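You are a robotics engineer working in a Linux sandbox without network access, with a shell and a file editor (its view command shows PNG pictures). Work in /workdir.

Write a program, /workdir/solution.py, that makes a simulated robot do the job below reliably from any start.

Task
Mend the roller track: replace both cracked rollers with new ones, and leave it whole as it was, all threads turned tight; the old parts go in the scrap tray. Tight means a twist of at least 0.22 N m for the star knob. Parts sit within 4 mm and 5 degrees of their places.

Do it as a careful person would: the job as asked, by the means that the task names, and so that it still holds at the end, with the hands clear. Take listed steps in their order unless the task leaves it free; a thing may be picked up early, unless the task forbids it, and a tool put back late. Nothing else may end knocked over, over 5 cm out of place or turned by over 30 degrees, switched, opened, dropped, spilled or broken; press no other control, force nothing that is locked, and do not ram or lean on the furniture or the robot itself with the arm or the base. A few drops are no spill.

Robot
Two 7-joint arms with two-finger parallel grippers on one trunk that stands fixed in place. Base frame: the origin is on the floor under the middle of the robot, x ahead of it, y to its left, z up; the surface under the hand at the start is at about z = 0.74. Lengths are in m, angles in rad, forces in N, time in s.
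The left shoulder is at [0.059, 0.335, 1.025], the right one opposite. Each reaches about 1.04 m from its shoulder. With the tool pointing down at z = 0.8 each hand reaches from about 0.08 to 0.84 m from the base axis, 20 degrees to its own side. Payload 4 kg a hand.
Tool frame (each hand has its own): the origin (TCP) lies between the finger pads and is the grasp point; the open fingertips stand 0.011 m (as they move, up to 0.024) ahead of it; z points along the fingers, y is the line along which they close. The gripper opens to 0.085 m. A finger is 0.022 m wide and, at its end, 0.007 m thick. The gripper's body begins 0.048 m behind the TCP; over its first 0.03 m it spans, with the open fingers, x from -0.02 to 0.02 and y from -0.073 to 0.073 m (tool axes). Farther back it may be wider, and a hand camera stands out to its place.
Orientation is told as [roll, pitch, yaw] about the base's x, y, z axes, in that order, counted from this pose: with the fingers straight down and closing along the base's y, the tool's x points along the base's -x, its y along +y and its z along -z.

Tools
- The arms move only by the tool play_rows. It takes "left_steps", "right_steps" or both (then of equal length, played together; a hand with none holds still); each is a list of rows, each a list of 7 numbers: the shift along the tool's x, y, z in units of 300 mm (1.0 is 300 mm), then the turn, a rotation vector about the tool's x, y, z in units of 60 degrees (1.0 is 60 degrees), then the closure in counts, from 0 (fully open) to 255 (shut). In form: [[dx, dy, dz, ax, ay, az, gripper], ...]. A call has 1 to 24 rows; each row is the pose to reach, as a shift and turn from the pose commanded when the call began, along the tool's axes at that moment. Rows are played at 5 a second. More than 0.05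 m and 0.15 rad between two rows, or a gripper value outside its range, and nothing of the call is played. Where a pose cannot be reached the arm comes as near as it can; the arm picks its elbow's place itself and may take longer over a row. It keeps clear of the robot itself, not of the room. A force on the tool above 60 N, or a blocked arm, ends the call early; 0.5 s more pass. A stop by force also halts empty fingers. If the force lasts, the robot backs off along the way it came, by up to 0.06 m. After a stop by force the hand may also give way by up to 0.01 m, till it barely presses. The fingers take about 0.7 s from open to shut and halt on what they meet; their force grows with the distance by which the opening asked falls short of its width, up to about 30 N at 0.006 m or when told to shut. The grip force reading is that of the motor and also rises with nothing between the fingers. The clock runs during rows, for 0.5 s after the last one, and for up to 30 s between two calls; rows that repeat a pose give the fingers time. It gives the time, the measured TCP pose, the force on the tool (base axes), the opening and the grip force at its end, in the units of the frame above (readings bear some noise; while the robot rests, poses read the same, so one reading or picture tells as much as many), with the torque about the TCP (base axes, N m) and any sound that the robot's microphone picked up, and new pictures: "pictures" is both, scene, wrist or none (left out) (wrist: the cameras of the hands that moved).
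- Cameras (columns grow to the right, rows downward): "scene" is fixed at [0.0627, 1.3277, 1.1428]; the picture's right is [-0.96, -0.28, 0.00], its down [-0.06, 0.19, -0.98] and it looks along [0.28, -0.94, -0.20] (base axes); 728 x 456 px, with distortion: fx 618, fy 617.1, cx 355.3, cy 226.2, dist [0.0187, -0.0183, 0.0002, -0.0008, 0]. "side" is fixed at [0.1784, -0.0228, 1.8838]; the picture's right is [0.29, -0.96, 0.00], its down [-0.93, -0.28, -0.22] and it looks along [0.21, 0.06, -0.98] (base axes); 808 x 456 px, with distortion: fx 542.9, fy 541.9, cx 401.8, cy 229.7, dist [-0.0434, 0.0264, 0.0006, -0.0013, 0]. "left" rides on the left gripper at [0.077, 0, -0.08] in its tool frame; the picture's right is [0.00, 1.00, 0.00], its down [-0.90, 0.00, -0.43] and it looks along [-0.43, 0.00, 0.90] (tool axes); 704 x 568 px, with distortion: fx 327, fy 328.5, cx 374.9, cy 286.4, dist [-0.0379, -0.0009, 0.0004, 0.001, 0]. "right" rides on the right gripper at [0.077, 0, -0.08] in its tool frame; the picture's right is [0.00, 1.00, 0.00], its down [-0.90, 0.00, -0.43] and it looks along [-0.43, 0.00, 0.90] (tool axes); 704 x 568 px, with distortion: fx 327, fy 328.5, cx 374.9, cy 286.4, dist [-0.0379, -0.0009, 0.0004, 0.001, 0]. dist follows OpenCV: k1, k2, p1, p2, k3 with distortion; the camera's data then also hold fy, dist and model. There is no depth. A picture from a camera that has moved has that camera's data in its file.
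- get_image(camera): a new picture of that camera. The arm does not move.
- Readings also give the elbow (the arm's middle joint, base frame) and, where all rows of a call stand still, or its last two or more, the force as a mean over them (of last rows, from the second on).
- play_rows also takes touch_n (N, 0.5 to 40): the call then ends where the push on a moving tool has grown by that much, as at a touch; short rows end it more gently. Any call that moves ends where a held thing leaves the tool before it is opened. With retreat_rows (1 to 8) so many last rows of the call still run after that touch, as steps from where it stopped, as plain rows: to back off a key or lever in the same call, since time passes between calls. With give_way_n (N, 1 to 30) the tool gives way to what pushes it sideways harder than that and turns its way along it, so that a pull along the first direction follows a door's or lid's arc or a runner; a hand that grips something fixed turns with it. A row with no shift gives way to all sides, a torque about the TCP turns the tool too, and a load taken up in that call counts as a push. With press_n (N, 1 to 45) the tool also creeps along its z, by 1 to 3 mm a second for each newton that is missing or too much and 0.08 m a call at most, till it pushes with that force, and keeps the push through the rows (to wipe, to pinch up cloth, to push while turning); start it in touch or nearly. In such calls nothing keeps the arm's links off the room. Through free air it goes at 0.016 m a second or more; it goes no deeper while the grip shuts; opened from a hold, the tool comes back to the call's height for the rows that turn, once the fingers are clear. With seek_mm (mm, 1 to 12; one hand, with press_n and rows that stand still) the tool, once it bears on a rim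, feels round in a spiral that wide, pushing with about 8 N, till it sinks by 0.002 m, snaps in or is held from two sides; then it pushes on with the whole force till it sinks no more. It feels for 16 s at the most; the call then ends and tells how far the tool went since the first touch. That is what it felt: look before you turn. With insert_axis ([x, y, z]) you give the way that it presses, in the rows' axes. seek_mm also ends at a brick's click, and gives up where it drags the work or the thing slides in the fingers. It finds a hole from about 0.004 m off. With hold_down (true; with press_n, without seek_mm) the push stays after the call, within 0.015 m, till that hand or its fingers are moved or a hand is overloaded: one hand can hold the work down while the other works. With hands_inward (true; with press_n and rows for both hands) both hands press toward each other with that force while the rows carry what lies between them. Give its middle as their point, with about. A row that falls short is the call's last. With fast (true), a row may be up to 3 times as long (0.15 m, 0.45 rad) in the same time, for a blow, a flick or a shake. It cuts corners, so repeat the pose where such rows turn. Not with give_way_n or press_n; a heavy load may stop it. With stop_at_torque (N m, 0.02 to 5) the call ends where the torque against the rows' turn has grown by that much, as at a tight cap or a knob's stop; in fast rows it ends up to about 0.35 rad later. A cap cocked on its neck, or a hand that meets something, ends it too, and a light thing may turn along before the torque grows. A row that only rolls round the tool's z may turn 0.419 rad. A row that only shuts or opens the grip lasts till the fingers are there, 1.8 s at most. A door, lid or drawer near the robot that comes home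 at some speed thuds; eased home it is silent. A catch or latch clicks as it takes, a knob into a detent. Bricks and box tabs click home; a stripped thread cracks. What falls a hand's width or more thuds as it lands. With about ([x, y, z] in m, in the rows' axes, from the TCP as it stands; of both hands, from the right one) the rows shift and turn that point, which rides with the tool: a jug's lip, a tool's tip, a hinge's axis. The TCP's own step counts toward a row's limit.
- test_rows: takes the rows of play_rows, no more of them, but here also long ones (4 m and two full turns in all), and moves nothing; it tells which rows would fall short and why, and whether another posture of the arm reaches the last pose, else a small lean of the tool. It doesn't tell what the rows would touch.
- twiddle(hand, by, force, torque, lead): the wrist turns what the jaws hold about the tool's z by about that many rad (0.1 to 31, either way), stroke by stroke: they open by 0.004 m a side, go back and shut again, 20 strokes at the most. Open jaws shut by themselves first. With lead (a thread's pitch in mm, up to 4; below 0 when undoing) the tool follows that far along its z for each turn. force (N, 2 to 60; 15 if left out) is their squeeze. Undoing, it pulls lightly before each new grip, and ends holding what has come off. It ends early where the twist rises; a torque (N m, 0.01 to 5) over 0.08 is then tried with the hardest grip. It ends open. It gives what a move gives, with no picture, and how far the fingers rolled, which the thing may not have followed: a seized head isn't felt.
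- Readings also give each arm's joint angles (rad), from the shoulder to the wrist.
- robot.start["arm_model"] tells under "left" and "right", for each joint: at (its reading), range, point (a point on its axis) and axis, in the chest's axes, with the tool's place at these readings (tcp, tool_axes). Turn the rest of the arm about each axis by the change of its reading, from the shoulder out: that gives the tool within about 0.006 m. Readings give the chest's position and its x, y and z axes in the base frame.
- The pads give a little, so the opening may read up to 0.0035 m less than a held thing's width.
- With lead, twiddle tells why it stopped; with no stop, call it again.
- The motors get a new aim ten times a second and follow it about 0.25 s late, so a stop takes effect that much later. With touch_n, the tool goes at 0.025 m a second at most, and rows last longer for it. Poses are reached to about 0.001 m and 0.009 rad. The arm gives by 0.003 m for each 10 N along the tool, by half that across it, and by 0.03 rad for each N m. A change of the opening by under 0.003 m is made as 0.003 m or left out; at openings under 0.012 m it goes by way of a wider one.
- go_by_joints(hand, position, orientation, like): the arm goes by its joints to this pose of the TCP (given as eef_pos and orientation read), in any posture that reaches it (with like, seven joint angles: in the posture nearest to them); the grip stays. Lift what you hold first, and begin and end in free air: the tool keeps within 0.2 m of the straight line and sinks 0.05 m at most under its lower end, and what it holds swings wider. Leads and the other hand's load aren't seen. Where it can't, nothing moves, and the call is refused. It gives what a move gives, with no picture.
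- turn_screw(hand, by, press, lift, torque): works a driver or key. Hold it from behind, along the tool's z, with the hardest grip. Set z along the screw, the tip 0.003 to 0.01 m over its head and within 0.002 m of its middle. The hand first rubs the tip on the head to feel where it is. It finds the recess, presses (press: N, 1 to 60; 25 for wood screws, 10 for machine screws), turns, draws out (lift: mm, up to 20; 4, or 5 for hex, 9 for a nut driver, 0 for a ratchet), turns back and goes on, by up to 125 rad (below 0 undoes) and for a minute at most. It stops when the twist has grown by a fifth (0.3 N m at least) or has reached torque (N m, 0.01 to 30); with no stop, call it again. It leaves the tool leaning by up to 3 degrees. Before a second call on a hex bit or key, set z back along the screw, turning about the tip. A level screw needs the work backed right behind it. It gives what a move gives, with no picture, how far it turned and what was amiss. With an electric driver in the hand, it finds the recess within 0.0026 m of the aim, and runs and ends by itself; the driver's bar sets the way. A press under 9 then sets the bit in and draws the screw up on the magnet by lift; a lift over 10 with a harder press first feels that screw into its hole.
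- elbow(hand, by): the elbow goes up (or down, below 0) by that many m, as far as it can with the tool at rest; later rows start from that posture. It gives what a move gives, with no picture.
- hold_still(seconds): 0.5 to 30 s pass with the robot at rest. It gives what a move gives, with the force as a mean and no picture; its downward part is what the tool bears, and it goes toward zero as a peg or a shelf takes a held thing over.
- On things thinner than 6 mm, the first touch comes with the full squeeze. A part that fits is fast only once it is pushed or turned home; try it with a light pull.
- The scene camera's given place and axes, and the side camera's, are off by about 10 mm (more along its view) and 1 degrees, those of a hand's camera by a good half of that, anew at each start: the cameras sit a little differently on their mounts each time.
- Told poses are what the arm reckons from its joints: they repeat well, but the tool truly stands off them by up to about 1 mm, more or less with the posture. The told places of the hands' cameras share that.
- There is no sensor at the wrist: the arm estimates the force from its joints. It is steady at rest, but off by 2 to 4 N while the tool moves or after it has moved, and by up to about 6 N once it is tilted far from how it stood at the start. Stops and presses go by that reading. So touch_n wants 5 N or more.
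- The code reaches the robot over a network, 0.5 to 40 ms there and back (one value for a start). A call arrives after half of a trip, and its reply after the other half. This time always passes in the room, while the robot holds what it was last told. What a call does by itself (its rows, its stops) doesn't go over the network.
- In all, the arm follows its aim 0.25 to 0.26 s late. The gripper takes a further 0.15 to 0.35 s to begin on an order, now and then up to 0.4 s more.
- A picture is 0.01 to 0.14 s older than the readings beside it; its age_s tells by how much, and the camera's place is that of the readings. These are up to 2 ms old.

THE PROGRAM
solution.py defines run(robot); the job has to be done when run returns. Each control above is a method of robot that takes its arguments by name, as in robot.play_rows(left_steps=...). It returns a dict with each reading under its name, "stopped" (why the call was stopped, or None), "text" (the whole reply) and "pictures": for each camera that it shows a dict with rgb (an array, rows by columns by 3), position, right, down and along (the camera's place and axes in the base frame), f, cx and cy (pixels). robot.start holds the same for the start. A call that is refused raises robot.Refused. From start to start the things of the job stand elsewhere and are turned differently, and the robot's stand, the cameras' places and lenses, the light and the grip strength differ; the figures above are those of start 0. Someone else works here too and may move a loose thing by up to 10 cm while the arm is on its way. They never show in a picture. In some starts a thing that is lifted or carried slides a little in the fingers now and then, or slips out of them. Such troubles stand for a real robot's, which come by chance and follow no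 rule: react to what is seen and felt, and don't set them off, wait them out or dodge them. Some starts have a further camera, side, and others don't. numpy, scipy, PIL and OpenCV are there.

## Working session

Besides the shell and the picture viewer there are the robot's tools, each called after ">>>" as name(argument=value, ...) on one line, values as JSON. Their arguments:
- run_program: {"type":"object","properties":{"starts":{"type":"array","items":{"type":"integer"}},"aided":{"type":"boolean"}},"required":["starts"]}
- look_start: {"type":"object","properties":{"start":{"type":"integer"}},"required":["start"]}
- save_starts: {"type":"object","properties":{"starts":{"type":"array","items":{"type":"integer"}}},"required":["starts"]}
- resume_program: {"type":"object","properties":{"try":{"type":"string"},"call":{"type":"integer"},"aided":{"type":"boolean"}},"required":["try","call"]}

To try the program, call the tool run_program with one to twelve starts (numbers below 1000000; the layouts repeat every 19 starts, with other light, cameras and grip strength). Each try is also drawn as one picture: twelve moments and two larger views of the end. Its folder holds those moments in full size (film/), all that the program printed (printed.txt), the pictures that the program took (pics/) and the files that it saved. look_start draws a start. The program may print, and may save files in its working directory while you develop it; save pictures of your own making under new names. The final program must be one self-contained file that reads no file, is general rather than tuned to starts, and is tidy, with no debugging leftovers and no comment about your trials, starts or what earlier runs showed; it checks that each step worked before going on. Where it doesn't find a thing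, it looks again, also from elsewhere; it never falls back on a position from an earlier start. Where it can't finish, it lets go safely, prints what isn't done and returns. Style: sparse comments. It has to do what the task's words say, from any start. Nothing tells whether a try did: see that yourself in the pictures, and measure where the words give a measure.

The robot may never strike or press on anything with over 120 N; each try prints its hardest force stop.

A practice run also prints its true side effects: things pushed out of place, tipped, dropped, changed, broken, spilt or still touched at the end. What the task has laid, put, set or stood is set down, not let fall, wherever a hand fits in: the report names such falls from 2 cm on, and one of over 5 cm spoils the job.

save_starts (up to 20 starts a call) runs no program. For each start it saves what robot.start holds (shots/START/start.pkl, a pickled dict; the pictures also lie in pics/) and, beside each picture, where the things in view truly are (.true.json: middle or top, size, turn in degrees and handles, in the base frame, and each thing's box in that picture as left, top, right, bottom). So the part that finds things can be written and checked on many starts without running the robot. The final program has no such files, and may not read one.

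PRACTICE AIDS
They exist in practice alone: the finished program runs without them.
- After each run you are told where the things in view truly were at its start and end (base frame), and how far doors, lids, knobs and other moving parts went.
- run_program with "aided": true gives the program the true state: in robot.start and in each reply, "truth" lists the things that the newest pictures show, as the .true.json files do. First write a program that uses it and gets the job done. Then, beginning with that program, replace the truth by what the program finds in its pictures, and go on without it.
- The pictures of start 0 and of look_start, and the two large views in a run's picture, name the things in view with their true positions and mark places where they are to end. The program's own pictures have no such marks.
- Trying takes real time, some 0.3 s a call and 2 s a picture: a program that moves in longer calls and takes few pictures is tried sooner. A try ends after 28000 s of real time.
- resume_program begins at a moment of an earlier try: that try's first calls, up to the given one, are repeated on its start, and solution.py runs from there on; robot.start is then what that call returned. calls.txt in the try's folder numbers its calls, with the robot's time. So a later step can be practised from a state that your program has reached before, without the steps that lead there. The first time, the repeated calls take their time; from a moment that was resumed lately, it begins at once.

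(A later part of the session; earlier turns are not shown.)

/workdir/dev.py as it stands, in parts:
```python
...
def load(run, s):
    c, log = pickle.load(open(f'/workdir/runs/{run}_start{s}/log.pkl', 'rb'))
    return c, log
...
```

```bash
cd /workdir && cat src/50_scene.py
```

```text
# ---------------------------------------------------------------- getting about and finding things

LOOKOUTS = [np.array([x, y, 0.02]) for x in (-0.05, 0.2) for y in (-0.45, -0.25, 0, 0.25, 0.45) if x < 0.1 or y]


class Retry(Exception):
    """A step went wrong in a way that another look may mend."""


class Failed(Exception):
    pass


class Scene:
    def __init__(self, robot):
        self.robot, self.things = robot, [Bench(Pose())]
        self.arms = Arm(robot, 'left'), Arm(robot, 'right')

    def obstacles(self, without=None):
        return [piece for thing in self.things if thing is not without and not thing.lost for piece in thing.obstacles()]

    def rise(self, arm, poses, margin, floor, opening=0.0):
        """How far each tool pose must be raised for the hand and its load to clear everything."""
        points = hand_points(max(opening, arm.width))
        if arm.load:
            points = np.vstack([points, arm.hold(arm.load.body)])
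        cloud, solids = np.array([pose(points) for pose in poses]), self.obstacles(arm.load)
        rise, tight = np.maximum(floor - cloud[..., 2].min(1), 0), np.ones(len(poses), bool)
        while tight.any():
            tight[tight] = gap(cloud[tight] + rise[tight, None, None] * Z, solids, 2 * margin).min(1) < margin
            rise += 0.004 * tight
        return rise

    def check_grip(self, arm, stopped=None):
        if arm.load and (arm.grip(SHUT) if stopped else arm.width) < 0.012:
            arm.load.pose, arm.load.lost, arm.load = arm.tcp @ arm.hold, True, None
            arm.move(arm.tcp + 0.04 * Z)
            self.robot.hold_still(seconds=2)
            raise Retry('it slipped out')

    def route(self, arm, target, opening=None):
        """Takes the hand to the target, no higher over things than is safe."""
        for attempt, margin in enumerate((0.015, 0.03, 0.05) if arm.load else (0.028, 0.045, 0.06)):
            if arm.wound or attempt == 2:
                arm.unwind()
            path = [arm.within_reach(pose) for pose in arm.path(target)]
            rise = maximum_filter1d(self.rise(arm, path, margin, 0.03 + margin, opening or 0), 3)
            arm.aim = arm.tcp
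            stopped = arm.follow([pose + up * Z for pose, up in zip(path, rise)] + [target], opening)
            self.check_grip(arm, stopped)
            arm.raise_elbow()
            if norm(arm.tcp.p - target.p) < 0.01 and norm(rotvec(arm.tcp.R.T @ target.R)) < 0.05:
                return
        raise Retry('the hand did not get there')

    def rest(self, arm):
        if not arm.resting:
            self.route(arm, arm.home)
            arm.resting = True

    def travel(self, arm, target, opening=None):
        other = self.arms[arm is self.arms[0]]
        if not other.load:
            self.rest(other)
        self.route(arm, target, opening)

    def arm_near(self, point, arm=None):
        return arm if arm and arm.sign * point[1] > -0.2 else self.arms[int(point[1] < 0.05)]

    def view(self, arm, point, offset, yaw, lean=0 * Z):
        """A picture with the point at the offset in the tool frame; the hand leans further where reach demands it."""
        inward = unit(np.cross(Z, arm.shoulder - point))
        for extra in sorted(np.arange(-14, 15) * 0.05, key=abs):
            pose = downward(point, yaw, lean + extra * inward) @ Pose(-np.array(offset))
            pose += max(WALL_Y + 0.02 - pose(hand_points(OPEN))[:, 1].min(), 0) * Y
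            pose += self.rise(arm, [pose], 0.028, 0.06, OPEN)[0] * Z
            if NEAREST + 0.02 < arm.posture(pose.p, pose.R)[0] < FARTHEST - 0.01:
                break
        self.travel(arm, arm.within_reach(pose), OPEN)
        arm.play([arm.aim])
        return arm.look()

    def two_views(self, arm, point, distance, yaw=None, pitch=0.0):
        yaw = arm.easy_yaw(point) + (0 if yaw is None else wrap(yaw - arm.easy_yaw(point), np.pi))
        across = rot(yaw * Z) @ Y
        sides = sorted((-1, 1), key=lambda side: side * across @ (arm.tcp.p - point))
        return [self.view(arm, point, (0.01, side * (0.06 + 0.15 * distance), distance), yaw, -pitch * across) for side in sides]

    def belief(self, part, views, pose):
        """The rating of a pose, less where the part would float or stick in something."""
        above = min(part.lowest(pose), gap(pose(part.body), self.obstacles(part)).min())
        return part.shape.rating(views, pose) - 0.2 * ramp(abs(above), 0.005, 0.011)

    def candidates(self, part, views, centre, radius):
        """Poses near the centre at which the views show such a part that isn't one of the others, best first."""
        others = [thing for thing in self.things if thing is not part and thing.shape is part.shape and not thing.lost]
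        known, taken = [(thing.shape, thing.pose) for thing in others], [s for thing in others for s in thing.obstacles()]
        guesses = [guess for z in (0.016, 0.07) for guess in part.shape.search(views, np.r_[centre[:2], z], radius, known)]
        poses = [part.refit(views, guess @ posture) for guess in guesses for posture in part.postures]
        found = []
        for mark, pose in sorted(((self.belief(part, views, pose), pose) for pose in poses), key=lambda pair: -pair[0]):
            on_table = (TABLE_TOP[0] < pose.p[:2]).all() and (pose.p[:2] < TABLE_TOP[1]).all() and -0.01 < part.lowest(pose) < 0.1
            if on_table and mark > 0.3 and np.mean(gap(part.axis(pose), taken) < 0) < 0.3:
                found.append((mark, pose))
                taken += part.obstacles(pose)
        return found

    def sightings(self, part):
        """Places where the part may be, from ever wider looks."""
        near = part.pose.p
        if not part.lost:
            yield part.pose
        for centre in [np.r_[near[:2], 0.02]] + sorted(LOOKOUTS, key=lambda lookout: norm(lookout - near)):
            views = self.two_views(self.arm_near(centre), centre, 0.24)
            yield from (pose for _, pose in self.candidates(part, views, centre, 0.27)[:3])

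    def locate(self, part, arm=None):
        """Measures the part's pose from two close views, searching for it where it isn't found."""
        for guess in self.sightings(part):
            for _ in range(3):
                arm = self.arm_near(guess.p, arm)
                views = self.two_views(arm, guess.p, 0.1, *((heading(guess.R[:, 0]), 0) if part.length else (None, 0.3)))
                pose = part.best_fit(views, guess)
                mark = self.belief(part, views, pose)
                if mark < part.sure or part.lost:
                    mark, pose = max([(mark, pose)] + self.candidates(part, views, guess.p, 0.12), key=lambda pair: pair[0])
                if mark > part.fair and norm(pose.p - guess.p) < 0.04:
                    part.pose, part.views, part.lost = part.oriented(pose) + max(-part.lowest(pose), 0) * Z, views, False
                    return
                if mark < 0.35:
                    break
                guess = pose
        raise Failed(f'the {part.name} was not found')

    def locate_fixture(self, thing):
        """Finds the tray or the cradle."""
        for centre in [thing.pose.p] + sorted(LOOKOUTS, key=lambda lookout: norm(lookout - thing.pose.p)):
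            views = self.two_views(self.arm_near(centre), centre, 0.24)
            for guess in thing.shape.search(views, centre * (1, 1, 0), 0.27):
                pose = thing.shape.fit(views, guess, np.array([0.01, 0.01, 0, 0, 0, 0.08]))
                if thing.shape.rating(views, pose) > thing.fair:
                    thing.pose, thing.lost = pose, False
                    return True
        return False

    def find_track(self):
        views = [View(self.robot.start['pictures'][arm.side], arm.tcp, arm.width, arm.eye) for arm in self.arms]
        self.things[0].lost = True
        for y in (0, -0.2, 0.2, None):
            for guess in BOTH_RAILS.search(views, 0.5 * X, 0.4, count=1):
                fits = [BOTH_RAILS.fit([view], guess, np.array([0.01, 0.01, 0.005, 0.01, 0.01, 0.03])) for view in views]
                if max(BOTH_RAILS.rating([view], fit) for view, fit in zip(views, fits)) > 0.5:
                    for arm in self.arms:
                        arm.set_frame(arm.frame @ guess)
                    self.things[0].lost = False
                    return
            if y is not None:
                views = self.two_views(self.arm_near(y * Y), np.array([0.5, y, 0.06]), 0.28)
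        raise Failed('the track was not found')

    def calibrate(self, arm):
        """Looks at the track from all sides to tie the arm and its camera to it; returns each roller's crack score."""
        inward, quarter = unit(np.cross(Z, arm.shoulder)), arm.sign * np.pi / 2
        views = [self.view(arm, np.array([x, y, 0.065]), (0.02, 0, distance), yaw, lean * inward) for x, y, distance, yaw, lean in (
            (0, 0, 0.19, 0, 0), (-0.1, 0.05, 0.11, quarter, 0), (0, -0.05, 0.14, quarter, 0.3),
            (0, 0, 0.19, np.pi, 0), (0.1, 0, 0.11, -quarter, 0), (-0.05, 0, 0.12, -quarter, 0.3))]
        track = calibrate(views, Pose())
        if np.median([BOTH_RAILS.match(view, track) for view in views]) < 0.6:
            raise Failed('the track could not be measured')
        arm.set_frame(arm.frame @ track)
        return np.array([crack_score(views, track @ seat) for seat in ROLLER_SEATS])
```

```bash
cd /workdir && cat src/60_job.py
```

```text
# ---------------------------------------------------------------- handling

PITCH, THREAD, FLAT = 0.00125, 0.0075, 60 * DEG
Way = collections.namedtuple('Way', 'arm grasp start goal final')


class Job(Scene):
    def __init__(self, robot):
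        super().__init__(robot)
        self.tray, self.booked = Tray(level(-0.33 * Y)), {}
        self.rails = [Rail(seat, 'rail') for seat in RAIL_SEATS]
        self.knobs = [Knob(seat, 'star knob') for seat in KNOB_SEATS]
        self.cracked, self.sound, self.spares = [], [], []

    def strains(self, part, poses, usable=True):
        """The cost of each grasp with the part at each pose, by arm, grasp and pose; infinite where it can't be had."""
        turn = np.array([pose.R for pose in poses])
        R = turn @ np.array([g.pose.R for g in part.grasps])[:, None]
        p = np.einsum('kij,gj->gki', turn, [g.pose.p for g in part.grasps]) + [pose.p for pose in poses]
        lean = np.arccos(np.clip(-R[..., 2, 2], -1, 1))
        cost = np.array([np.where(arm.sign * p[..., 1] > -0.2, arm.strain(p, R), np.inf) for arm in self.arms])
        cost += np.where((lean < 67 * DEG) & np.reshape(usable, (-1, 1)), 2 * lean, np.inf)
        solids = self.obstacles(part)
        for g, hold in enumerate(part.grasps):
            ks = np.flatnonzero(np.isfinite(cost[:, g]).any(0))
            points = hand_points(hold.width + FINGER_ROOM) @ R[g, ks].transpose(0, 2, 1) + p[g, ks, None]
            free = (points[..., 2].min(1) > 0.0025) & (points[..., 1].min(1) > WALL_Y)
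            room = np.full(len(ks), -1.0)
            room[free] = gap(points[free], solids, 0.01).min(1)
            cost[:, g, ks] += np.where(room > -0.001, 3 * ramp(room, 0.006, -0.001) ** 2, np.inf)
        return cost + np.array([g.cost / 2 for g in part.grasps])[:, None]

    def spots(self, part):
        """Places on the table to lay the part, and how cramped each is."""
        solids = self.obstacles(part) + [s for other, pose in self.booked.items() if other is not part for s in other.obstacles(pose)]
        xs, ys = (np.arange(low, high, 0.02) for low, high in TABLE_TOP.T)
        places = np.array(list(itertools.product(xs, ys, [0.012], np.arange(0, 180, 15 if part.length else 180) * DEG)))
        along = np.c_[np.cos(places[:, 3]), np.sin(places[:, 3]), 0 * places[:, 3]]
        points = places[:, None, :3] + part.axis(Pose())[:, :1] * along[:, None]
        edge = np.minimum(points[..., :2] - TABLE_TOP[0], TABLE_TOP[1] - points[..., :2]).min(-1)
        room = np.minimum(gap(points, solids, 0.15), edge - 0.05)
        cramp = 6 * np.exp(-room.min(1) / 0.04) + 6 * np.exp(-room / 0.04).mean(1) + 1.5 * norm(places[:, :3] - part.pose.p)
        tilts = [0] if part.length or part.pose.R[2, 2] > -0.1 else [62, 75, 88]
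        variants = turns([a * Z for a in range(0, 360, 180 if part.length else 30)], [t * Y for t in tilts], [0 * Z, -30 * Z][:len(tilts)])
        poses, costs = [], []
        for arm in self.arms:
            reach = norm(places[:, :3] + HAND * Z - arm.shoulder)
            fit = (room.min(1) > 0.022) & (arm.sign * places[:, 1] > -0.2) & (abs(reach - 0.51) < 0.18)
            cost = np.where(fit, cramp + 1.5 * ramp(reach, 0.58, 0.69), np.inf)
            for _ in range(8):
                k = cost.argmin()
                if np.isfinite(cost[k]):
                    poses += [level(places[k, :3] * (1, 1, 0), places[k, 3]) @ variant for variant in variants]
                    costs += [cost[k]] * len(variants)
                    cost[norm(places[:, :2] - places[k, :2]) < 0.05] = np.inf
        return [pose + -part.lowest(pose) * Z for pose in poses], np.array(costs)

    def via_table(self, part, onward, usable):
        """Spots and their costs, counting what it then takes to get the part on from there."""
        poses, cramp = self.spots(part)
        if not poses:
            raise Failed(f'there is no room to lay the {part.name} down')
        cost = self.strains(part, poses, usable | np.isfinite(onward).any(0))
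        tilt = np.arccos(np.clip([pose.R[2, 2] for pose in poses], -1, 1))
        return poses, cost + cramp + np.where(tilt > 0.1, 6 * tilt, np.minimum((cost + onward[..., None]).min((0, 1)), 20))

    def turning(self, knob):
        """The arm and grasp that give the longest stroke on the knob's stud, and the angles that bound the stroke."""
        angles = np.arange(-180, 180, 5) * DEG
        cost = self.strains(knob, [level(knob.seat.p + THREAD * Z, a) for a in angles], [g.firm for g in knob.grasps])
        cost += np.array([0.4, 0])[:, None, None]
        counts = (50, 38, 26, 14)
        total = np.array([np.mean([np.roll(cost, -k, 2) for k in range(n + 1)], 0) + 120 / n for n in counts])
        n, a, g, k = np.unravel_index(total.argmin(), total.shape)
        if not np.isfinite(total.min()):
            raise Failed(f'the {knob.name} is out of reach')
        return a, g, angles[k], angles[k] + counts[n] * 5 * DEG

    def only(self, part, a, g):
        cost = np.full((2, len(part.grasps), 1), np.inf)
        cost[a, g] = 0
        return cost

    def at_seat(self, part):
        if isinstance(part, Knob):
            a, g, _, high = part.turning
            return [level(part.seat.p + THREAD * Z, high)], self.only(part, a, g)
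        poses = part.alike(part.seat)
        return poses, self.strains(part, poses, [g.firm for g in part.grasps])

    def in_tray(self, part):
        solids = self.obstacles(part)
        places = [self.tray.pose @ level((x, y, 0.0187)) for x in (0, -0.012, 0.012) for y in both_ways(0, 0.008, 0.016, 0.024, 0.032, 0.04)]
        places = [place for place in places if gap(part.axis(place), solids).min() > 0.0146] or places
        poses = [pose for place in places for pose in part.alike(place)]
        offsets = self.tray.pose.inv(np.array([pose.p for pose in poses]))
        return poses, self.strains(part, poses) + 40 * abs(abs(offsets[:, 1]) - 0.024) + 10 * abs(offsets[:, 0])

    def at_start(self, part):
        if isinstance(part, Knob) and part.on_stud():
            a, g, low, _ = part.turning
            centre = np.r_[part.seat.p[:2], np.clip(part.pose.p[2], part.seat.p[2], part.seat.p[2] + THREAD)]
            return [level(centre, low + (heading(part.pose.R[:, 0]) - low) % FLAT)], self.only(part, a, g)
        return part.alike(), self.strains(part, part.alike())

    def way(self, part, destination, park):
        """The easiest arm, grasp and poses for taking the part to its destination, or else to a spot on the way."""
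        (starts, start), (goals, goal) = self.at_start(part), destination(part)
        grip = start.min(2) + [[0 if part.views and part.views[0].eye is arm.eye else 0.5] for arm in self.arms]
        final = not park and np.isfinite(grip + goal.min(2)).any() and (part.length or part.pose.R[2, 2] > 0.9)
        if not final:
            goals, goal = self.via_table(part, goal.min(2), np.isfinite(grip).any(0))
        total = grip[..., None] + goal
        a, g, k = np.unravel_index(total.argmin(), total.shape)
        if np.isfinite(total[a, g, k]):
            return Way(self.arms[a], part.grasps[g], starts[start[a, g].argmin()], goals[k], final)
        return None

    def take(self, part, way):
        arm, grasp, part.pose = way.arm, way.grasp, way.start
        tcp, solids = part.pose @ grasp.pose, self.obstacles(part)
        roomy = [extra for extra in (0.024, 0.017) if gap(tcp(hand_points(grasp.width + extra)), solids).min() > 0.004]
        opening = grasp.width + max(roomy + [FINGER_ROOM])
        self.travel(arm, backed(tcp, 0.05), opening)
        arm.play([arm.aim])
        view = arm.look()
        seen = part.refit(part.views + [view], part.pose)
        if part.shape.match(view, seen) < 0.45 or norm(seen.p - part.pose.p) > 0.007:
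            raise Retry('it is not where it was seen')
        if not (isinstance(part, Knob) and part.on_stud()):
            part.pose = seen + max(-part.lowest(seen), 0) * Z
        tcp, part.laid = part.pose @ grasp.pose, False
        arm.settle(backed(tcp, 0.035))
        if not arm.move(tcp, step=0.005, touch_n=8):
            arm.settle(tcp)
        if norm(arm.tcp.p - tcp.p) > 0.004 or abs(arm.grip(SHUT) - grasp.width) > 0.0065:
            arm.grip(opening)
            arm.move(backed(tcp, 0.05))
            raise Retry('the grasp missed')
        arm.load, arm.hold = part, grasp.pose.inv

    def lift(self, arm):
        up = self.rise(arm, [arm.aim], 0.008, 0.015)[0]
        self.check_grip(arm, arm.follow([arm.aim + up * Z], step=0.012))

    def lower(self, arm, goal):
        """Brings the load down on the goal till it touches; returns how far above the goal it stopped."""
        part, tcp = arm.load, goal @ arm.hold.inv
        up = self.rise(arm, [tcp], 0.005, 0.012)[0] * Z
        self.travel(arm, tcp + up)
        arm.settle(tcp + up)
        self.check_grip(arm)
        view = arm.look()
        seen = part.shape.fit([view], arm.tcp @ arm.hold, np.array([0.002, 0.0003, 0.003, 0, 0.05, 0.002]), arm.tcp.R)
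        if part.shape.match(view, seen) > 0.6:
            arm.hold = arm.tcp.inv @ seen
            tcp = goal @ arm.hold.inv
            arm.settle(tcp + up)
        self.check_grip(arm, arm.move(tcp + -0.006 * Z, step=0.004, touch_n=6))
        return arm.tcp.p[2] - tcp.p[2]

    def feel_in(self, arm):
        """Feels round for the seat under a light push; returns how far the load sank."""
        height = arm.tcp.p[2]
        self.check_grip(arm, arm.play([arm.aim] * 2, press_n=9, seek_mm=4, insert_axis=(-Z @ arm.aim.R).tolist()))
        return height - arm.tcp.p[2]

    def seat(self, arm, goal):
        for _ in range(2):
            high = self.lower(arm, goal)
            for _ in range(3):
                if high > 0.004:
                    high -= self.feel_in(arm)
            if high <= 0.004:
                return
            self.lift(arm)
        raise Retry('it did not go into its seat')

    def release(self, arm):
        part, arm.load = arm.load, None
        part.pose, part.laid = arm.tcp @ arm.hold, True
        arm.grip(arm.width + FINGER_ROOM)
        arm.move(backed(arm.tcp, 0.05))

    def stroke(self, arm, centre, hold, start, end, opening, pace=0.38, **options):
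        """Shuts or opens the fingers at the start angle and swings the hand about the stud."""
        count = int(abs(end - start) / (pace if hold.R[2, 2] < -0.9999 else 0.13)) + 2
        return arm.play([level(centre, a) @ hold for a in np.linspace(start, end, count)], opening, **options)

    def on_thread(self, arm):
        """Whether the held knob stays put under a light pull."""
        aim, height = arm.aim, arm.tcp.p[2]
        self.check_grip(arm, arm.play([aim + 0.003 * Z] * 2))
        fast = arm.tcp.p[2] - height < 0.001
        if fast:
            arm.play([aim])
        return fast

    def unscrew(self, arm, knob):
        _, g, low, high = knob.turning
        hold, centre, angle = knob.grasps[g].pose, knob.pose.p, low + (heading(knob.pose.R[:, 0]) - low) % FLAT
        knob.tight = False
        while centre[2] < knob.seat.p[2] + 2 * THREAD:
            self.stroke(arm, centre, hold, angle, high, SHUT)
            if not self.on_thread(arm):
                return
            step, angle = PITCH * (high - angle) / (2 * np.pi) * Z, low + (high - low) % FLAT
            self.stroke(arm, centre, hold, high, angle, 0.049)
            centre = centre + step
            arm.play([level(centre, angle) @ hold])
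        raise Failed(f'the {knob.name} does not come off')

    def start_thread(self, arm, high):
        for _ in range(3):
            centre = (arm.tcp @ arm.hold).p - 0.001 * Z
            self.stroke(arm, centre, arm.hold.inv, high, high - FLAT, SHUT)
            if self.on_thread(arm):
                return
            self.stroke(arm, centre + 0.002 * Z, arm.hold.inv, high - FLAT, high, SHUT)
            self.feel_in(arm)
        raise Retry('the thread did not take')

    def turn_tight(self, arm, centre, hold, angle):
        """Turns on in small steps with a fresh grip; whether the twist then rose well above what is asked."""
        idle, twists = [], []
        for a in (angle + 0.03, angle):
            arm.play([level(centre, a) @ hold] * 3)
            idle.append(arm.twist)
        width = arm.grip(SHUT)
        for step in range(1, 13):
            arm.play([level(centre, angle - 3 * DEG * step) @ hold] * 3)
            twists.append(arm.twist - np.mean(idle))
            if sum(twists[-3:]) > 3 * 0.55 or arm.width > width + 0.0008:
                return True
        return False

    def screw(self, arm, knob):
        _, g, low, high = knob.turning
        self.start_thread(arm, high)
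        arm.load, hold, angle, turned, stopped = None, knob.grasps[g].pose, high - FLAT, FLAT, None
        while not knob.tight and turned * PITCH / (2 * np.pi) < 2 * THREAD:
            centre = knob.seat.p + max(THREAD - turned * PITCH / (2 * np.pi), 0) * Z
            start = high - (high - angle + 1e-6) % FLAT
            arm.grip(0.049)
            self.stroke(arm, centre, hold, angle, start, 0.049)
            if stopped:
                knob.tight, stopped = self.turn_tight(arm, centre, hold, start), None
            else:
                stopped = self.stroke(arm, centre, hold, start, low, SHUT, 0.19, stop_at_torque=0.35)
            middle = (low + high) / 2
            angle = middle + wrap(heading((arm.aim @ hold.inv).R[:, 0]) - middle)
            turned += max(start - angle, 0.1)
        arm.grip(0.052)
        arm.move(backed(arm.tcp, 0.05))
        knob.pose, knob.laid = level(knob.seat.p, angle), True
        if not knob.tight:
            raise Retry('the knob did not come tight')

    def carry(self, part, way):
        screwed = isinstance(part, Knob) and part.on_stud()
        self.take(part, way)
        if screwed:
            self.unscrew(way.arm, part)
        self.lift(way.arm)
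        if way.final:
            self.seat(way.arm, way.goal)
        else:
            self.lower(way.arm, way.goal)
        if way.final and isinstance(part, Knob):
            self.screw(way.arm, part)
        else:
            self.release(way.arm)

    def lay_aside(self, arm):
        """Lays whatever the hand holds on the table."""
        part = arm.load
        g = np.argmin([norm((arm.hold @ each.pose).p) + norm(rotvec(arm.hold.R @ each.pose.R)) for each in part.grasps])
        usable = np.arange(len(part.grasps)) == g
        poses, cost = self.via_table(part, np.full((2, len(usable)), np.inf), usable)
        self.lift(arm)
        self.lower(arm, poses[cost[self.arms.index(arm), g].argmin()])
        self.release(arm)

    def hand_over(self, rail):
        """Rights a rail that lies on its side by passing it from hand to hand; whether there was a way to."""
        starts, start = self.at_start(rail)
        poses = [level((x, y, 0.15), yaw * DEG) @ Pose(R=rot(roll * DEG * X)) for x in (-0.1, 0, 0.07) for y in (-0.06, 0, 0.06)
                 for yaw in (-25, 0, 25, 155, 180, 205) for roll in (-45, 45)]
        pointing = np.array([[pose.R[1] @ g.pose.R[:, 2] for pose in poses] for g in rail.grasps])
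        cost = self.strains(rail, poses) + [np.where(arm.sign * pointing < -0.5, 0, np.inf) for arm in self.arms]
        along = np.array([g.pose(fingertip(g.width) * Z)[0] for g in rail.grasps])
        apart = np.where((abs(along - along[:, None]) > 0.09) & [g.width < 0.024 for g in rail.grasps], 0, np.inf)
        total = (start + cost)[:, :, None] + apart[..., None] + cost[::-1, None]
        a, g, h, k = np.unravel_index(total.argmin(), total.shape)
        if not np.isfinite(total[a, g, h, k]):
            return False
        giver, taker = self.arms[a], self.arms[1 - a]
        self.take(rail, Way(giver, rail.grasps[g], starts[0], poses[k], False))
        self.lift(giver)
        self.travel(giver, poses[k] @ giver.hold.inv)
        rail.views = []
        self.take(rail, Way(taker, rail.grasps[h], giver.tcp @ giver.hold, None, False))
        self.release(giver)
        self.rest(giver)
        self.lay_aside(taker)
        return True

    def drag(self, part):
        """Draws a part that no grasp fits toward free room, with the fingertips pressed on its top."""
        solids, points, best = self.obstacles(part), hand_points(SHUT), (np.inf,)
        top = part.pose.p + part.girth * Z
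        pinch = min(gap(part.pose(part.body), solids).min(), 0)
        for arm, turn, way in itertools.product(self.arms, np.arange(-90, 91, 30) * DEG, np.arange(0, 360, 22.5) * DEG):
            shift = 0.035 * rot(way * Z) @ X
            tcp = downward(top + fingertip(SHUT) * Z, arm.easy_yaw(top) + turn)
            if gap(np.vstack([tcp(points), tcp(points) + shift]), solids).min() > 0.002 and arm.sign * top[1] > -0.2:
                stuck = max(pinch - min(gap(part.pose(part.body) + t * shift, solids).min() for t in (0.3, 0.6, 1)), 0)
                end = part.axis(part.pose) + shift
                edge = np.minimum(end[:, :2] - TABLE_TOP[0], TABLE_TOP[1] - end[:, :2]).min(1)
                room = np.minimum(gap(end, solids, 0.1), edge - 0.02)
                cost = 2000 * stuck + 10 * np.exp(-room / 0.04).mean() + arm.strain(tcp.p, tcp.R)
                best = min(best, (cost, arm, tcp, shift), key=lambda option: option[0])
        if not np.isfinite(best[0]):
            raise Failed(f'the {part.name} lies where no hand can take it')
        _, arm, tcp, shift = best
        self.travel(arm, tcp + 0.04 * Z, SHUT)
        arm.move(tcp + -0.01 * Z, step=0.005, touch_n=6)
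        arm.follow([arm.aim + shift], step=0.004, press_n=8)
        arm.move(arm.tcp + 0.04 * Z)

    def bring(self, part, destination, arrived, park=False):
        """Gets the part to its destination, looking for it again and going on if it slips or is moved."""
        part.views = []
        for _ in range(25):
            try:
                for arm in self.arms:
                    if arm.load:
                        self.lay_aside(arm)
                if part.views and arrived(part):
                    return
                way = None if part.lost else self.way(part, destination, park)
                if not part.views or way and way.arm.eye is not part.views[0].eye:
                    self.locate(part, way and way.arm)
                elif way:
                    self.carry(part, way)
                    self.locate(part, way.arm)
                else:
                    if not (isinstance(part, Rail) and part.pose.R[2, 2] < 0.7 and self.hand_over(part)):
                        self.drag(part)
                    part.views = []
            except Retry:
                part.views = []
        raise Failed(f'the {part.name} could not be placed')

    def park(self, part):
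        def aside(part):
            busy = [solid((0, 0, 0), (0.11, 0.16, 0.1)), (self.tray.pose, np.array([0.135, 0.07, 0.1]), 0)]
            return part.lowest(part.pose) < 0.008 and gap(part.pose(part.body), busy).min() > 0.008

        self.bring(part, self.at_seat, aside, park=True)
        self.booked.pop(part, None)

    def scrap(self, part):
        def inside(part):
            if part.laid and part.pose.p[2] < 0.035 and not self.locate_fixture(self.tray):
                raise Failed('the scrap tray was not found')
            return part.laid and (abs(self.tray.pose.inv(part.axis(part.pose))) < (0.13, 0.06, 0.035)).all()

        self.bring(part, self.in_tray, inside)

    def fit(self, part):
        self.bring(part, self.at_seat, lambda part: part.laid and part.on_seat() and getattr(part, 'tight', True))

    def survey(self):
        self.find_track()
        rollers = [Roller(seat, 'roller') for seat in ROLLER_SEATS]
        cradle = Cradle(level(0.33 * Y))
        cradle.lost = self.tray.lost = True
        self.things += rollers + self.rails + self.knobs + [self.tray, cradle]
        cracks = self.calibrate(self.arms[0])
        self.locate_fixture(cradle)
        for _ in range(2):
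            self.spares.append(Roller(cradle.pose, 'new roller'))
            self.spares[-1].lost = True
            self.locate(self.spares[-1])
            self.things.append(self.spares[-1])
        cracks += self.calibrate(self.arms[1])
        if not self.locate_fixture(self.tray):
            raise Failed('the scrap tray was not found')
        order = np.argsort(-cracks)
        if cracks[order[1]] < 1.5 * cracks[order[2]]:
            raise Failed('the cracked rollers could not be told from the sound ones')
        self.cracked += [rollers[k] for k in sorted(order[:2])]
        self.sound += [rollers[k] for k in sorted(order[2:])]
        for roller in self.cracked:
            roller.name = 'cracked roller'
        for spare, old in zip(self.spares, self.cracked):
            spare.seat = old.seat
        for knob in self.knobs:
            knob.turning = self.turning(knob)
        for rail in self.rails[::-1]:
            way = self.way(rail, self.at_seat, True)
            if way:
                self.booked[rail] = way.goal

    def steps(self):
        def each(action, parts):
            return lambda: [action(part) for part in parts]

        return [('find the parts', self.survey),
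                ('take the knobs off', each(self.park, self.knobs[::-1])),
                ('take the rails off', each(self.park, self.rails[::-1])),
                ('put the cracked rollers in the scrap tray', each(self.scrap, self.cracked)),
                ('fit the new rollers', each(self.fit, self.spares)),
                ('check the other rollers', each(self.fit, self.sound)),
                ('put the rails back', each(self.fit, self.rails)),
                ('turn the knobs tight', each(self.fit, self.knobs))]

    def stand_clear(self):
        for arm in sorted(self.arms, key=lambda arm: not arm.load):
            with contextlib.suppress(Failed, Retry, self.robot.Refused):
                if arm.load:
                    self.lay_aside(arm)
            with contextlib.suppress(Retry, self.robot.Refused):
                if arm.opening == SHUT:
                    arm.load = None
                    arm.grip(arm.width + FINGER_ROOM)
                self.rest(arm)


def run(robot):
    job = Job(robot)
    steps = job.steps()
    try:
        while steps:
            steps[0][1]()
            steps.pop(0)
    except (Failed, Retry, robot.Refused) as trouble:
        print(f"Stopped: {trouble}. Not done: {'; '.join(name for name, _ in steps)}.")
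    job.stand_clear()
```

```bash
cd /workdir && cat tail.py x_stress.py dev.py t16.py notes.py ed.py; ls; ls runs | tail -20
```

```text
# ---- development logging
import pickle, sys, time, traceback
LOG, STATE = [], dict(tag='', depth=0, t=0, truth=None, job=None)
def say(*a): print(f"{STATE['t']:5.0f}", '  ' * STATE['depth'], *a)
def true_of(part, arm):
    T = [t for t in STATE['truth'] or [] if part.name.split()[-1] in t['name'] and 'cradle' not in t['name']]
    if not T: return None
    c0 = STATE.get('c0')
    if c0 is None: return None
    t = min(T, key=lambda t: norm(np.array(t['centre']) - c0 - part.pose.p))
    return f"err {((part.pose.p - np.array(t['centre']) + c0) * 1000).round(1)} true yaw {t['yaw']} tilt {t['tilt']}"
def brief(v):
    if isinstance(v, Part): return f"<{v.name} {(v.pose.p * 1000).round().astype(int)} yaw {heading(v.pose.R[:, 0]) / DEG:.1f} tilt {np.arccos(np.clip(v.pose.R[2, 2], -1, 1)) / DEG:.1f}{' LOST' if v.lost else ''}>"
    if isinstance(v, Thing): return f"<{type(v).__name__} {(v.pose.p * 1000).round().astype(int)} yaw {heading(v.pose.R[:, 0]) / DEG:.1f}>"
    if isinstance(v, Arm): return v.side
    if isinstance(v, Way): return f"{v.arm.side} w {v.grasp.width} off {(v.grasp.pose(fingertip(v.grasp.width) * Z) * 1000).round()} lean {norm(yaw_and_lean(v.start @ v.grasp.pose)[1]) / DEG:.0f}/{norm(yaw_and_lean(v.goal @ v.grasp.pose)[1]) / DEG:.0f} to {v.goal.p.round(2)} final {bool(v.final)}"
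    if isinstance(v, Pose): return f"{(v.p * 1000).round().astype(int)}"
    if isinstance(v, float): return f"{v:.4f}"
    if isinstance(v, list) and v and isinstance(v[0], tuple): return str([(round(float(m), 2), (p.p * 1000).round().astype(int).tolist(), round(np.arccos(np.clip(p.R[2, 2], -1, 1)) / DEG)) for m, p in v[:4]])
    if isinstance(v, (list, type(brief))) or callable(v): return ''
    return str(v)
def traced(cls, name, enter=True, leave=True):
    inner = getattr(cls, name)
    def outer(self, *a, **k):
        if enter: say(name, *map(brief, a))
        old = STATE['tag']; STATE['tag'] = name + ' ' + ' '.join(x.name for x in a if isinstance(x, Part)) + ' '.join(x.load.name for x in a if isinstance(x, Arm) and x.load); STATE['depth'] += enter
        try:
            r = inner(self, *a, **k)
        except (Retry, Failed) as e:
            if not getattr(e, 'told', 0): say('!!!', name, type(e).__name__, e, 'picture', len(LOG)); e.told = 1
            raise
        finally:
            STATE['depth'] -= enter; STATE['tag'] = old
        if name == 'locate': say('located', brief(a[0]), 'marks', [round(float(a[0].shape.rating([v], a[0].pose)), 2) for v in a[0].views], true_of(a[0], None), 'picture', len(LOG))
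        elif name == 'locate_fixture': say('fixture', brief(a[0]), r)
        elif name == 'take': say('held', round(a[1].arm.width, 4), true_of(a[0], None))
        elif name == 'lower':
            a[0].load.pose = a[0].tcp @ a[0].hold; say('contact', round(r * 1000, 1), 'hold', (a[0].hold.p * 1000).round(1), 'off', ((a[0].load.pose.p - a[1].p) * 1000).round(1))
        elif leave: say(name, '->', brief(r))
        return r
    setattr(cls, name, outer)
for n in ('bring', 'carry', 'lay_aside', 'hand_over', 'drag'):
    if hasattr(Job, n): traced(Job, n, leave=False)
for n in ('locate', 'locate_fixture', 'candidates', 'calibrate', 'take', 'lower', 'feel_in', 'turn_tight', 'turning'): traced(Job, n, enter=False)
traced(Arm, 'unwind', leave=False)
for n in ('unscrew', 'screw', 'seat', 'route', 'lift'): traced(Job, n, enter=False, leave=False)
_look, _play = Arm.look, Arm.play
def look(self):
    r = self.robot.get_image(camera=self.side)
    STATE['truth'] = r.get('truth')
    pic = dict(r['pictures'][self.side]); pic['rgb'] = cv2.imencode('.png', pic['rgb'])[1]
    LOG.append(dict(side=self.side, tag=STATE['tag'], pic=pic, tcp=(self.tcp.p, self.tcp.R), w=self.width, truth=r.get('truth'), t=STATE['t'],
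                    mount=(self.eye.mount.p, self.eye.mount.R), cream=self.eye.cream, hold=self.load and (self.hold.p, self.hold.R),
                    things=[(type(t).__name__, t.pose.p, t.pose.R, t.lost) for t in STATE['job'].things]))
    return View(r['pictures'][self.side], self.tcp, self.width, self.eye)
def play(self, poses, opening=None, **o):
    s = _play(self, poses, opening, **o)
    STATE['t'] = self.reply['time_s']; qlog(self, 'play')
    if s and not ('touch_n' in o and 'changed by' in s): say('stop', self.side, STATE['tag'], s[:90], 'at', self.tcp.p.round(3), 'w', self.width, 'post', np.round(self.posture(self.tcp.p, self.tcp.R, self.elbow), 2), 'q', np.round(self.reply[self.side + '_joint angles'], 2))
    return s
QF = open('q.txt', 'w', buffering=1)
def qlog(a, what): print(round(a.reply['time_s']), a.side, what, STATE['tag'], a.tcp.p.round(2), 'q', np.round(a.reply[a.side + '_joint angles'], 2), 'elbow', (a.elbow - a.shoulder).round(2), 'top', (a.top_elbow(a.tcp.p, a.tcp.R) - a.shoulder).round(2), file=QF)
_raise = Arm.raise_elbow
def raise_elbow(self):
    t = self.reply['time_s']; _raise(self)
    if self.reply['time_s'] > t: qlog(self, 'ELBOW')
Arm.look, Arm.play, Arm.raise_elbow = look, play, raise_elbow
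_init, _run = Job.__init__, run
def init(self, robot):
    _init(self, robot); STATE['job'] = self
Job.__init__ = init
def run(robot):
    out, sys.stdout = sys.stdout, open('log.txt', 'w', buffering=1)
    np.set_printoptions(suppress=True, linewidth=220, legacy='1.25')
    T = [t['centre'] for t in robot.start.get('truth', []) if t['name'] == 'guide rail']
    if T: STATE['c0'] = np.r_[np.mean(T, 0)[:2], TABLE]
    t0 = time.time()
    try:
        (globals().get('experiment') or _run)(robot)
        say('END', round(time.time() - t0), 's real')
        print(*[l for l in open('log.txt') if l.startswith('Stopped')], file=out, end='')
    except Exception as e:
        traceback.print_exc(file=sys.stdout); print('CRASH', repr(e), file=out)
    finally:
        pickle.dump((STATE.get('c0'), LOG), open('log.pkl', 'wb'))

# ---- development: drops on purpose
CHANCE = dict(Knob=0.6, Rail=0.5, Roller=0.35)
_lower, _bring = Job.lower, Job.bring
def bring(self, part, *a, **k):
    self.doom = self.rng.random() < CHANCE[type(part).__name__]
    return _bring(self, part, *a, **k)
def lower(self, arm, goal):
    if self.doom:
        self.doom, rng, part = False, self.rng, arm.load
        path = arm.path(goal @ arm.hold.inv); pose = path[rng.choice([0, rng.integers(len(path)), rng.integers(len(path)), -1])]
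        side = rng.choice([-1, 1]); roll = 0 if isinstance(part, Roller) else rng.choice([0, 55, 65, 75]) * DEG
        base = pose + side * rng.uniform(0.02, 0.04) * pose.R[:, 1]
        options = [base @ Pose(R=rot(s * roll * axis)) for s in (-1, 1) for axis in ([X, Y] if isinstance(part, Knob) else [X])]
        options = [o + self.rise(arm, [o], 0.016, 0.03, 0.06)[0] * Z for o in options]
        ok = [o for o in options if np.isfinite(arm.strain(o.p, o.R))]
        pose = ok[rng.integers(len(ok))] if ok else base + self.rise(arm, [base], 0.016, 0.03, 0.06)[0] * Z
        pose = arm.within_reach(pose)
        self.travel(arm, pose)
        say('DROP', part.name, 'at', brief(arm.tcp @ arm.hold), 'roll', round(roll / DEG) if ok else 0)
        arm.play([pose + side * 0.004 * k * Y * 0 for k in range(3)], 0.06); arm.grip(SHUT)
        self.check_grip(arm)
    return _lower(self, arm, goal)
Job.lower, Job.bring = lower, bring
_init2 = Job.__init__
def init2(self, robot):
    _init2(self, robot); self.rng = np.random.default_rng(int(abs(robot.start['left_eef_pos'][0]) * 1e4)); self.doom = False
Job.__init__ = init2
import glob, pickle, sys, time
exec(''.join(open(f).read() for f in sorted(glob.glob('/workdir/src/[0-9]*.py'))))
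from PIL import Image
np.set_printoptions(suppress=True, linewidth=200, precision=2)
def load(run, s):
    c, log = pickle.load(open(f'/workdir/runs/{run}_start{s}/log.pkl', 'rb'))
    return c, log
def mkview(l, eye):
    return View(l['pic'], Pose(l['p'], l['R']), l['w'], eye)
def save(ims, cols, scale=1):
    ims = [np.clip(i, 0, 255).astype(np.uint8) for i in ims]
    ims = [np.dstack([i] * 3) if i.ndim == 2 else i for i in ims]
    while len(ims) % cols: ims.append(ims[0] * 0)
    W = np.vstack([np.hstack(ims[i:i + cols]) for i in range(0, len(ims), cols)])
    if scale != 1: W = cv2.resize(W, None, fx=scale, fy=scale, interpolation=cv2.INTER_AREA if scale < 1 else cv2.INTER_CUBIC)
    Image.fromarray(W).save('/workdir/pics/t.png')
def draw(v, shape, pose, reach=4, size=None, zoom=1):
    im = cv2.resize(255 * (v.rgb / 255) ** 0.7, None, fx=zoom, fy=zoom, interpolation=cv2.INTER_CUBIC)
    p, uv, out, ok, _ = shape.edges(v, pose, reach)
    z = lambda a: tuple(((a + .5) * zoom - .5).round().astype(int).tolist())
    for a, b, o, n in zip(v.project(pose(p)), uv, ok, out):
        cv2.circle(im, z(a), 1 if zoom > 1 else 0, (0, 255, 0) if o else (255, 0, 255), -1)
        if o: cv2.circle(im, z(b), 0, (255, 0, 0), -1)
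    if size:
        m = z(v.project(pose.p)); im = cv2.getRectSubPix(im.astype(np.float32), (size * zoom, size * zoom), (float(m[0]), float(m[1])))
    return im
def tpose(t):
    a = np.radians(t['yaw'] + (90 if 'roller' in t['name'] else 0))
    return level(t['centre'], a)
def geteye(s, side):
    p, R, cream = pickle.load(open('/workdir/eyes013.pkl', 'rb'))[s, side]
    e = Eye(); e.mount, e.cream = Pose(p, R), cream
    return e
class Log:
    def __init__(self, run, s):
        self.c0, self.log = pickle.load(open(glob.glob(f'/workdir/runs/{run}_start{s}/log.pkl')[0], 'rb')); self.eyes = {}
    def __len__(self): return len(self.log)
    def view(self, i):
        l = self.log[i]; key = l['side'], tuple(l['mount'][0]), tuple(l['cream'])
        if key not in self.eyes:
            e = self.eyes[key] = Eye(); e.mount, e.cream = Pose(*l['mount']), l['cream']
        pic = dict(l['pic']); pic['rgb'] = cv2.imdecode(pic['rgb'], 1)
        return View(pic, Pose(*l['tcp']), l['w'], self.eyes[key])
    def truth(self, i, name=''):
        return [(t['name'], (np.array(t['centre']) - self.c0), t['yaw'], t['tilt']) for t in self.log[i]['truth'] or [] if name in t['name']]
    def things(self, i):
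        return [(n, Pose(p, R), lost) for n, p, R, lost in self.log[i]['things']]
exec(open('/workdir/dev.py').read())
run,s,name=sys.argv[1],int(sys.argv[2]),sys.argv[3]; L=Log(run,s); ims=[]
for i in map(int,sys.argv[4:]):
    v=L.view(i); im=(255*(v.rgb/255)**.7).astype(np.uint8).copy()
    for t in L.truth(i,name):
        uv=v.project(t[1]); cv2.circle(im,tuple(uv.astype(int).tolist()),36,(0,255,0),1)
    print(i,L.log[i]['tag'],[(t[1]*1000).round().tolist()+[t[2],t[3]] for t in L.truth(i,name)],v.eye.cream)
    ims+=[im[:520]]
save(ims,3,0.7)
import sys,glob,re
for d in sorted(glob.glob(f'/workdir/runs/{sys.argv[1]}_start*')):
    if len(sys.argv)>2 and d.split('start')[-1] not in sys.argv[2:]: continue
    L=open(d+'/log.txt').read().split('\n'); print('==',d.split('/')[-1], 'carries',sum(' carry ' in l for l in L), 'false stops', sum('turn_tight -> False' in l for l in L), L[-2][:60])
    started=False; n=0
    for l in L:
        started|='bring' in l
        m=re.search(r'marks \[(.*?)\]',l); e=re.search(r'err \[(.*?)\]',l); c=re.search(r'contact (\S+)',l)
        show='DROP' in l or 'unwind' in l or '!!!' in l or ('stop ' in l and 'torque grew' not in l) or 'feel_in' in l or ('candidates' in l and started) or 'hand_over' in l or 'drag' in l or 'lay_aside' in l or 'Traceback' in l or 'Stopped' in l or ('fixture' in l and 'False' in l)
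        show|=bool(m and min(map(float,m[1].split(',')))<0.62) or bool(e and max(abs(float(x)) for x in e[1].split())>2.6) or bool(c and abs(float(c[1]))>1.8)
        if show:
            n+=1
            if n<=int(__import__('os').environ.get('N',14)): print('  ',re.sub(r' +',' ',l)[:230])
def sub(p, a, b):
    import glob
    p=glob.glob(f'/workdir/src/{p}*.py')[0] if p[0].isdigit() else p
    s=open(p).read(); assert s.count(a)==1, (p, a, s.count(a)); open(p,'w').write(s.replace(a,b))
__pycache__
a1.py
build.sh
dev.py
ed.py
ex1.py
ex10.py
ex2.py
ex3.py
ex4.py
ex5.py
ex6.py
ex7.py
ex8.py
ex9.py
eyes013.pkl
fix0L.npy
fix0left.npy
fix0right.npy
fix14left.npy
fix14right.npy
fix16left.npy
fix16right.npy
fix3left.npy
fix3right.npy
lib0.py
m1.py
mont.py
notes.py
pics
q.py
qs.py
qs2.py
runs
shots
solution.py
src
start0
summ.py
t1.py
t10.py
t11.py
t12.py
t13.py
t14.py
t15.py
t16.py
t2.py
t3.py
t4.py
t5.py
t6.py
t7.py
t8.py
t9.py
tail.py
vis0.py
vis1.py
x1.py
x_stress.py
017_start24
017_start25
017_start26
017_start31
017_start32
018_start21
022_start21
023_start104
023_start106
023_start107
023_start124
023_start128
024_start100
024_start101
024_start102
024_start103
024_start105
024_start108
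024_start21
024_start22
```

```bash
cd /workdir && cat qs.py qs2.py; python3 - <<'E'
import pickle,numpy as np
s=pickle.load(open('shots/0/start.pkl','rb'))
import pprint
pprint.pprint(s['arm_model'],width=200)
print([k for k in s])
E
N=40 python3 notes.py 024 101
```

```text
import sys,glob,re,numpy as np
np.set_printoptions(suppress=True,linewidth=200)
for d in sorted(glob.glob(f'/workdir/runs/{sys.argv[1]}_start*')):
    Q=np.array([[float(x) for x in re.search(r'q \[(.*?)\]',l)[1].split()] for l in open(d+'/q.txt')][3:]); print(d[-8:],Q.min(0).round(1),Q.max(0).round(1))
import sys,glob,re,numpy as np,pickle
np.set_printoptions(suppress=True,linewidth=200)
V=lambda k,l:np.array([float(x) for x in re.search(k+r' \[(.*?)\]',l)[1].split()])
for d in sorted(glob.glob(f'/workdir/runs/{sys.argv[1]}_start*')):
    c0=pickle.load(open(d+'/log.pkl','rb'))[0]; L=open(d+'/q.txt').read().split('\n')[3:-1]
    R=[(round(-0.33+V('elbow',l)[1]-(c0[1]-0.65),2),l.split('[')[0],V('',l).tolist()) for l in L if 'right' in l]
    print(d[-8:],'wall',sorted(R)[:3], 'low',min(V('elbow',l)[2] for l in L))
    last={}
    for l in L:
        side=l.split()[1]; q=V('q',l)
        if side in last and q[5]<0<V('q',last[side])[5]: print('   FLIP',re.sub(' +',' ',last[side])[:150],'\n    ->',re.sub(' +',' ',l)[:150])
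        last[side]=l
{'left': {'at': [-0.13579, 0.36914, -0.85888, 1.43676, 0.27855, 1.46241, 2.42217],
          'axis': [[0.0, 0.0, -1.0], [-0.1354, 0.9908, 0.0], [0.3574, 0.0488, 0.9327], [0.6112, 0.7428, -0.2731], [0.7476, -0.6552, -0.1089], [0.6591, 0.7521, 0.0001], [-0.0004, 0.0006, -1.0]],
          'point': [[0.06, 0.33, -0.1284], [0.0593, 0.3353, 0.0], [0.1336, 0.3519, 0.1962], [0.2049, 0.3575, 0.3942], [0.3568, 0.2162, 0.3732], [0.4359, 0.1466, 0.3617], [0.4357, 0.1466, 0.1942]],
          'range': [[-3.05433, 3.05433], [-2.19911, 2.19911], [-3.05433, 3.05433], [0.03491, 2.53073], [-3.05433, 3.05433], [-2.04204, 2.04204], [-3.05433, 3.05433]],
          'slides': [False, False, False, False, False, False, False],
          'tcp': [0.4357, 0.1467, 0.0522],
          'tool_axes': [[-1.0, 0.0001, 0.0004], [0.0001, 1.0, 0.0006], [-0.0004, 0.0006, -1.0]]},
 'right': {'at': [-0.3468, 0.34348, -1.02905, 1.50884, 0.29426, 1.45403, 2.45079],
           'axis': [[0.0, 0.0, 1.0], [0.3399, 0.9405, 0.0], [-0.3166, 0.1144, -0.9416], [-0.5835, 0.7591, 0.2885], [-0.766, -0.6325, 0.115], [-0.6367, 0.7711, 0.0004], [-0.0009, -0.0013, 1.0]],
           'point': [[0.06, -0.33, -0.1284],
                     [0.0582, -0.3351, 0.0],
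                     [0.1226, -0.3651, 0.1981],
                     [0.1855, -0.3844, 0.398],
                     [0.3415, -0.2477, 0.3759],
                     [0.4225, -0.1806, 0.3637],
                     [0.4225, -0.1802, 0.1963]],
           'range': [[-3.05433, 3.05433], [-2.19911, 2.19911], [-3.05433, 3.05433], [0.03491, 2.53073], [-3.05433, 3.05433], [-2.04204, 2.04204], [-3.05433, 3.05433]],
           'slides': [False, False, False, False, False, False, False],
           'tcp': [0.4226, -0.18, 0.0542],
           'tool_axes': [[-1.0, 0.0007, -0.0009], [0.0007, 1.0, 0.0013], [0.0009, 0.0013, -1.0]]}}
['stopped', 'text', 'time_s', 'left_eef_pos', 'left_orientation', 'left_force', 'left_moment', 'left_gripper_width', 'left_grasp_force', 'left_joint angles', 'left_elbow', 'right_eef_pos', 'right_orientation', 'right_force', 'right_moment', 'right_gripper_width', 'right_grasp_force', 'right_joint angles', 'right_elbow', 'chest position', 'chest axes', 'pictures', 'arm_model']
== 024_start101 carries 35 false stops 0  2163  END 1989 s real
    387 DROP star knob at [-107 -35 114] roll 0
    393 stop right carry star knob stopped in row 1 (right hand): the held thing left the tool; the commanded pose is now the at [-0.106 -0.036 0.132] w 0.0 post [0.46 0.84 2.08] q [ 0.51 0.51 -0.26 1.82 0.17 0.83 2.11]
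    394 !!! carry Retry it slipped out picture 33
    406 candidates -> [(0.83, [-108, -51, 92], 2), (0.63, [-108, -51, 107], 178)]
    414 candidates -> [(0.77, [-108, -51, 92], 1)]
    527 stop right lift rail stopped in row 5 (right hand): the held thing left the tool; the commanded pose is now the at [-0.1 0. 0.128] w 0.0 post [0.48 0.85 0.76] q [ 0.74 0.55 -0.02 1.74 0.02 0.85 0.79]
    529 !!! lift Retry it slipped out picture 50
    539 candidates -> [(0.93, [-100, 0, 65], 0), (0.45, [-95, 8, 16], 91)]
    545 candidates -> [(0.84, [-100, 0, 65], 0)]
    738 !!! take Retry it is not where it was seen picture 83
    744 candidates -> [(0.88, [44, 216, 15], 0)]
    837 DROP rail at [-61 1 142] roll 65
    863 stop right route out of reach at [-0.036 -0.01 0.165] w 0.0853 post [ 0.53 2.07 -0.08] q [ 0.09 1.49 -2.05 1.52 -1.63 -2.05 3.06]
    865 stop right route out of reach at [-0.036 -0.011 0.165] w 0.0853 post [ 0.53 2.07 -0.08] q [ 0.09 1.49 -2.05 1.52 -1.63 -2.05 3.06]
    865 unwind
    867 stop right unwind out of reach at [-0.038 -0.01 0.202] w 0.0853 post [ 0.54 2.07 -0.09] q [ 0.09 1.41 -2.05 1.48 -1.7 -2.05 3.06]
    912 DROP rail at [ 102 -302 142] roll 55
    918 !!! seat Retry it slipped out picture 108
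    928 candidates -> [(0.95, [221, -418, 10], 89)]
    935 candidates -> [(0.93, [220, -417, 10], 90)]
    935 hand_over <rail [ 220 -417 11] yaw 24.6 tilt 90.2>
    986 lay_aside left
    1084 DROP star knob at [-74 -25 111] roll 55
    1090 !!! seat Retry it slipped out picture 124
    1102 candidates -> [(0.73, [-54, -53, 60], 58), (0.63, [-42, -50, 68], 122), (0.31, [-72, -49, 72], 68)]
    1111 candidates -> [(0.77, [-53, -53, 59], 58)]
    1111 drag <star knob [-54 -54 59] yaw 104.0 tilt 57.8>
    1144 candidates -> [(0.37, [-25, -52, 65], 68)]
    1153 candidates -> [(0.48, [-27, -53, 63], 62), (0.33, [-69, -59, 21], 64), (0.32, [-49, -45, 63], 70), (0.3, [-58, -105, 17], 56)]
    1161 candidates -> [(0.5, [-27, -52, 63], 63)]
    1171 candidates -> [(0.87, [-42, -52, 67], 114), (0.56, [-27, -52, 61], 66), (0.33, [-72, -104, 57], 61), (0.31, [-68, -95, 76], 104)]
    1181 candidates -> [(0.39, [-26, -52, 63], 65), (0.31, [-50, -104, 20], 55)]
    1221 contact -2.3 hold [-13.3 0.1 21.5] off [ 0.5 0.5 -2.3]
    1232 located <star knob [ 6 -479 19] yaw 118.4 tilt 90.3> marks [0.43, 0.63] err [0.8 1. 1.4] true yaw -60.0 tilt 90 picture 142
    1258 stop right route star knob out of reach at [-0.002 -0.479 0.076] w 0.0407 post [ 0.37 0.95 -3.07] q [ 0.59 1.09 1.47 2.17 -1.53 0.97 -3.07]
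    1260 stop right route star knob out of reach at [-0.002 -0.48 0.082] w 0.0407 post [ 0.36 1.01 -3.06] q [ 0.6 1.12 1.53 2.17 -1.54 1.03 -3.06]
    1261 unwind
    1263 stop right unwind out of reach at [-0.002 -0.48 0.087] w 0.0407 post [ 0.36 1.05 -3.06] q [ 0.61 1.14 1.56 2.17 -1.54 1.07 -3.06]
    1511 DROP star knob at [112 25 111] roll 0
    1517 !!! seat Retry it slipped out picture 153
```

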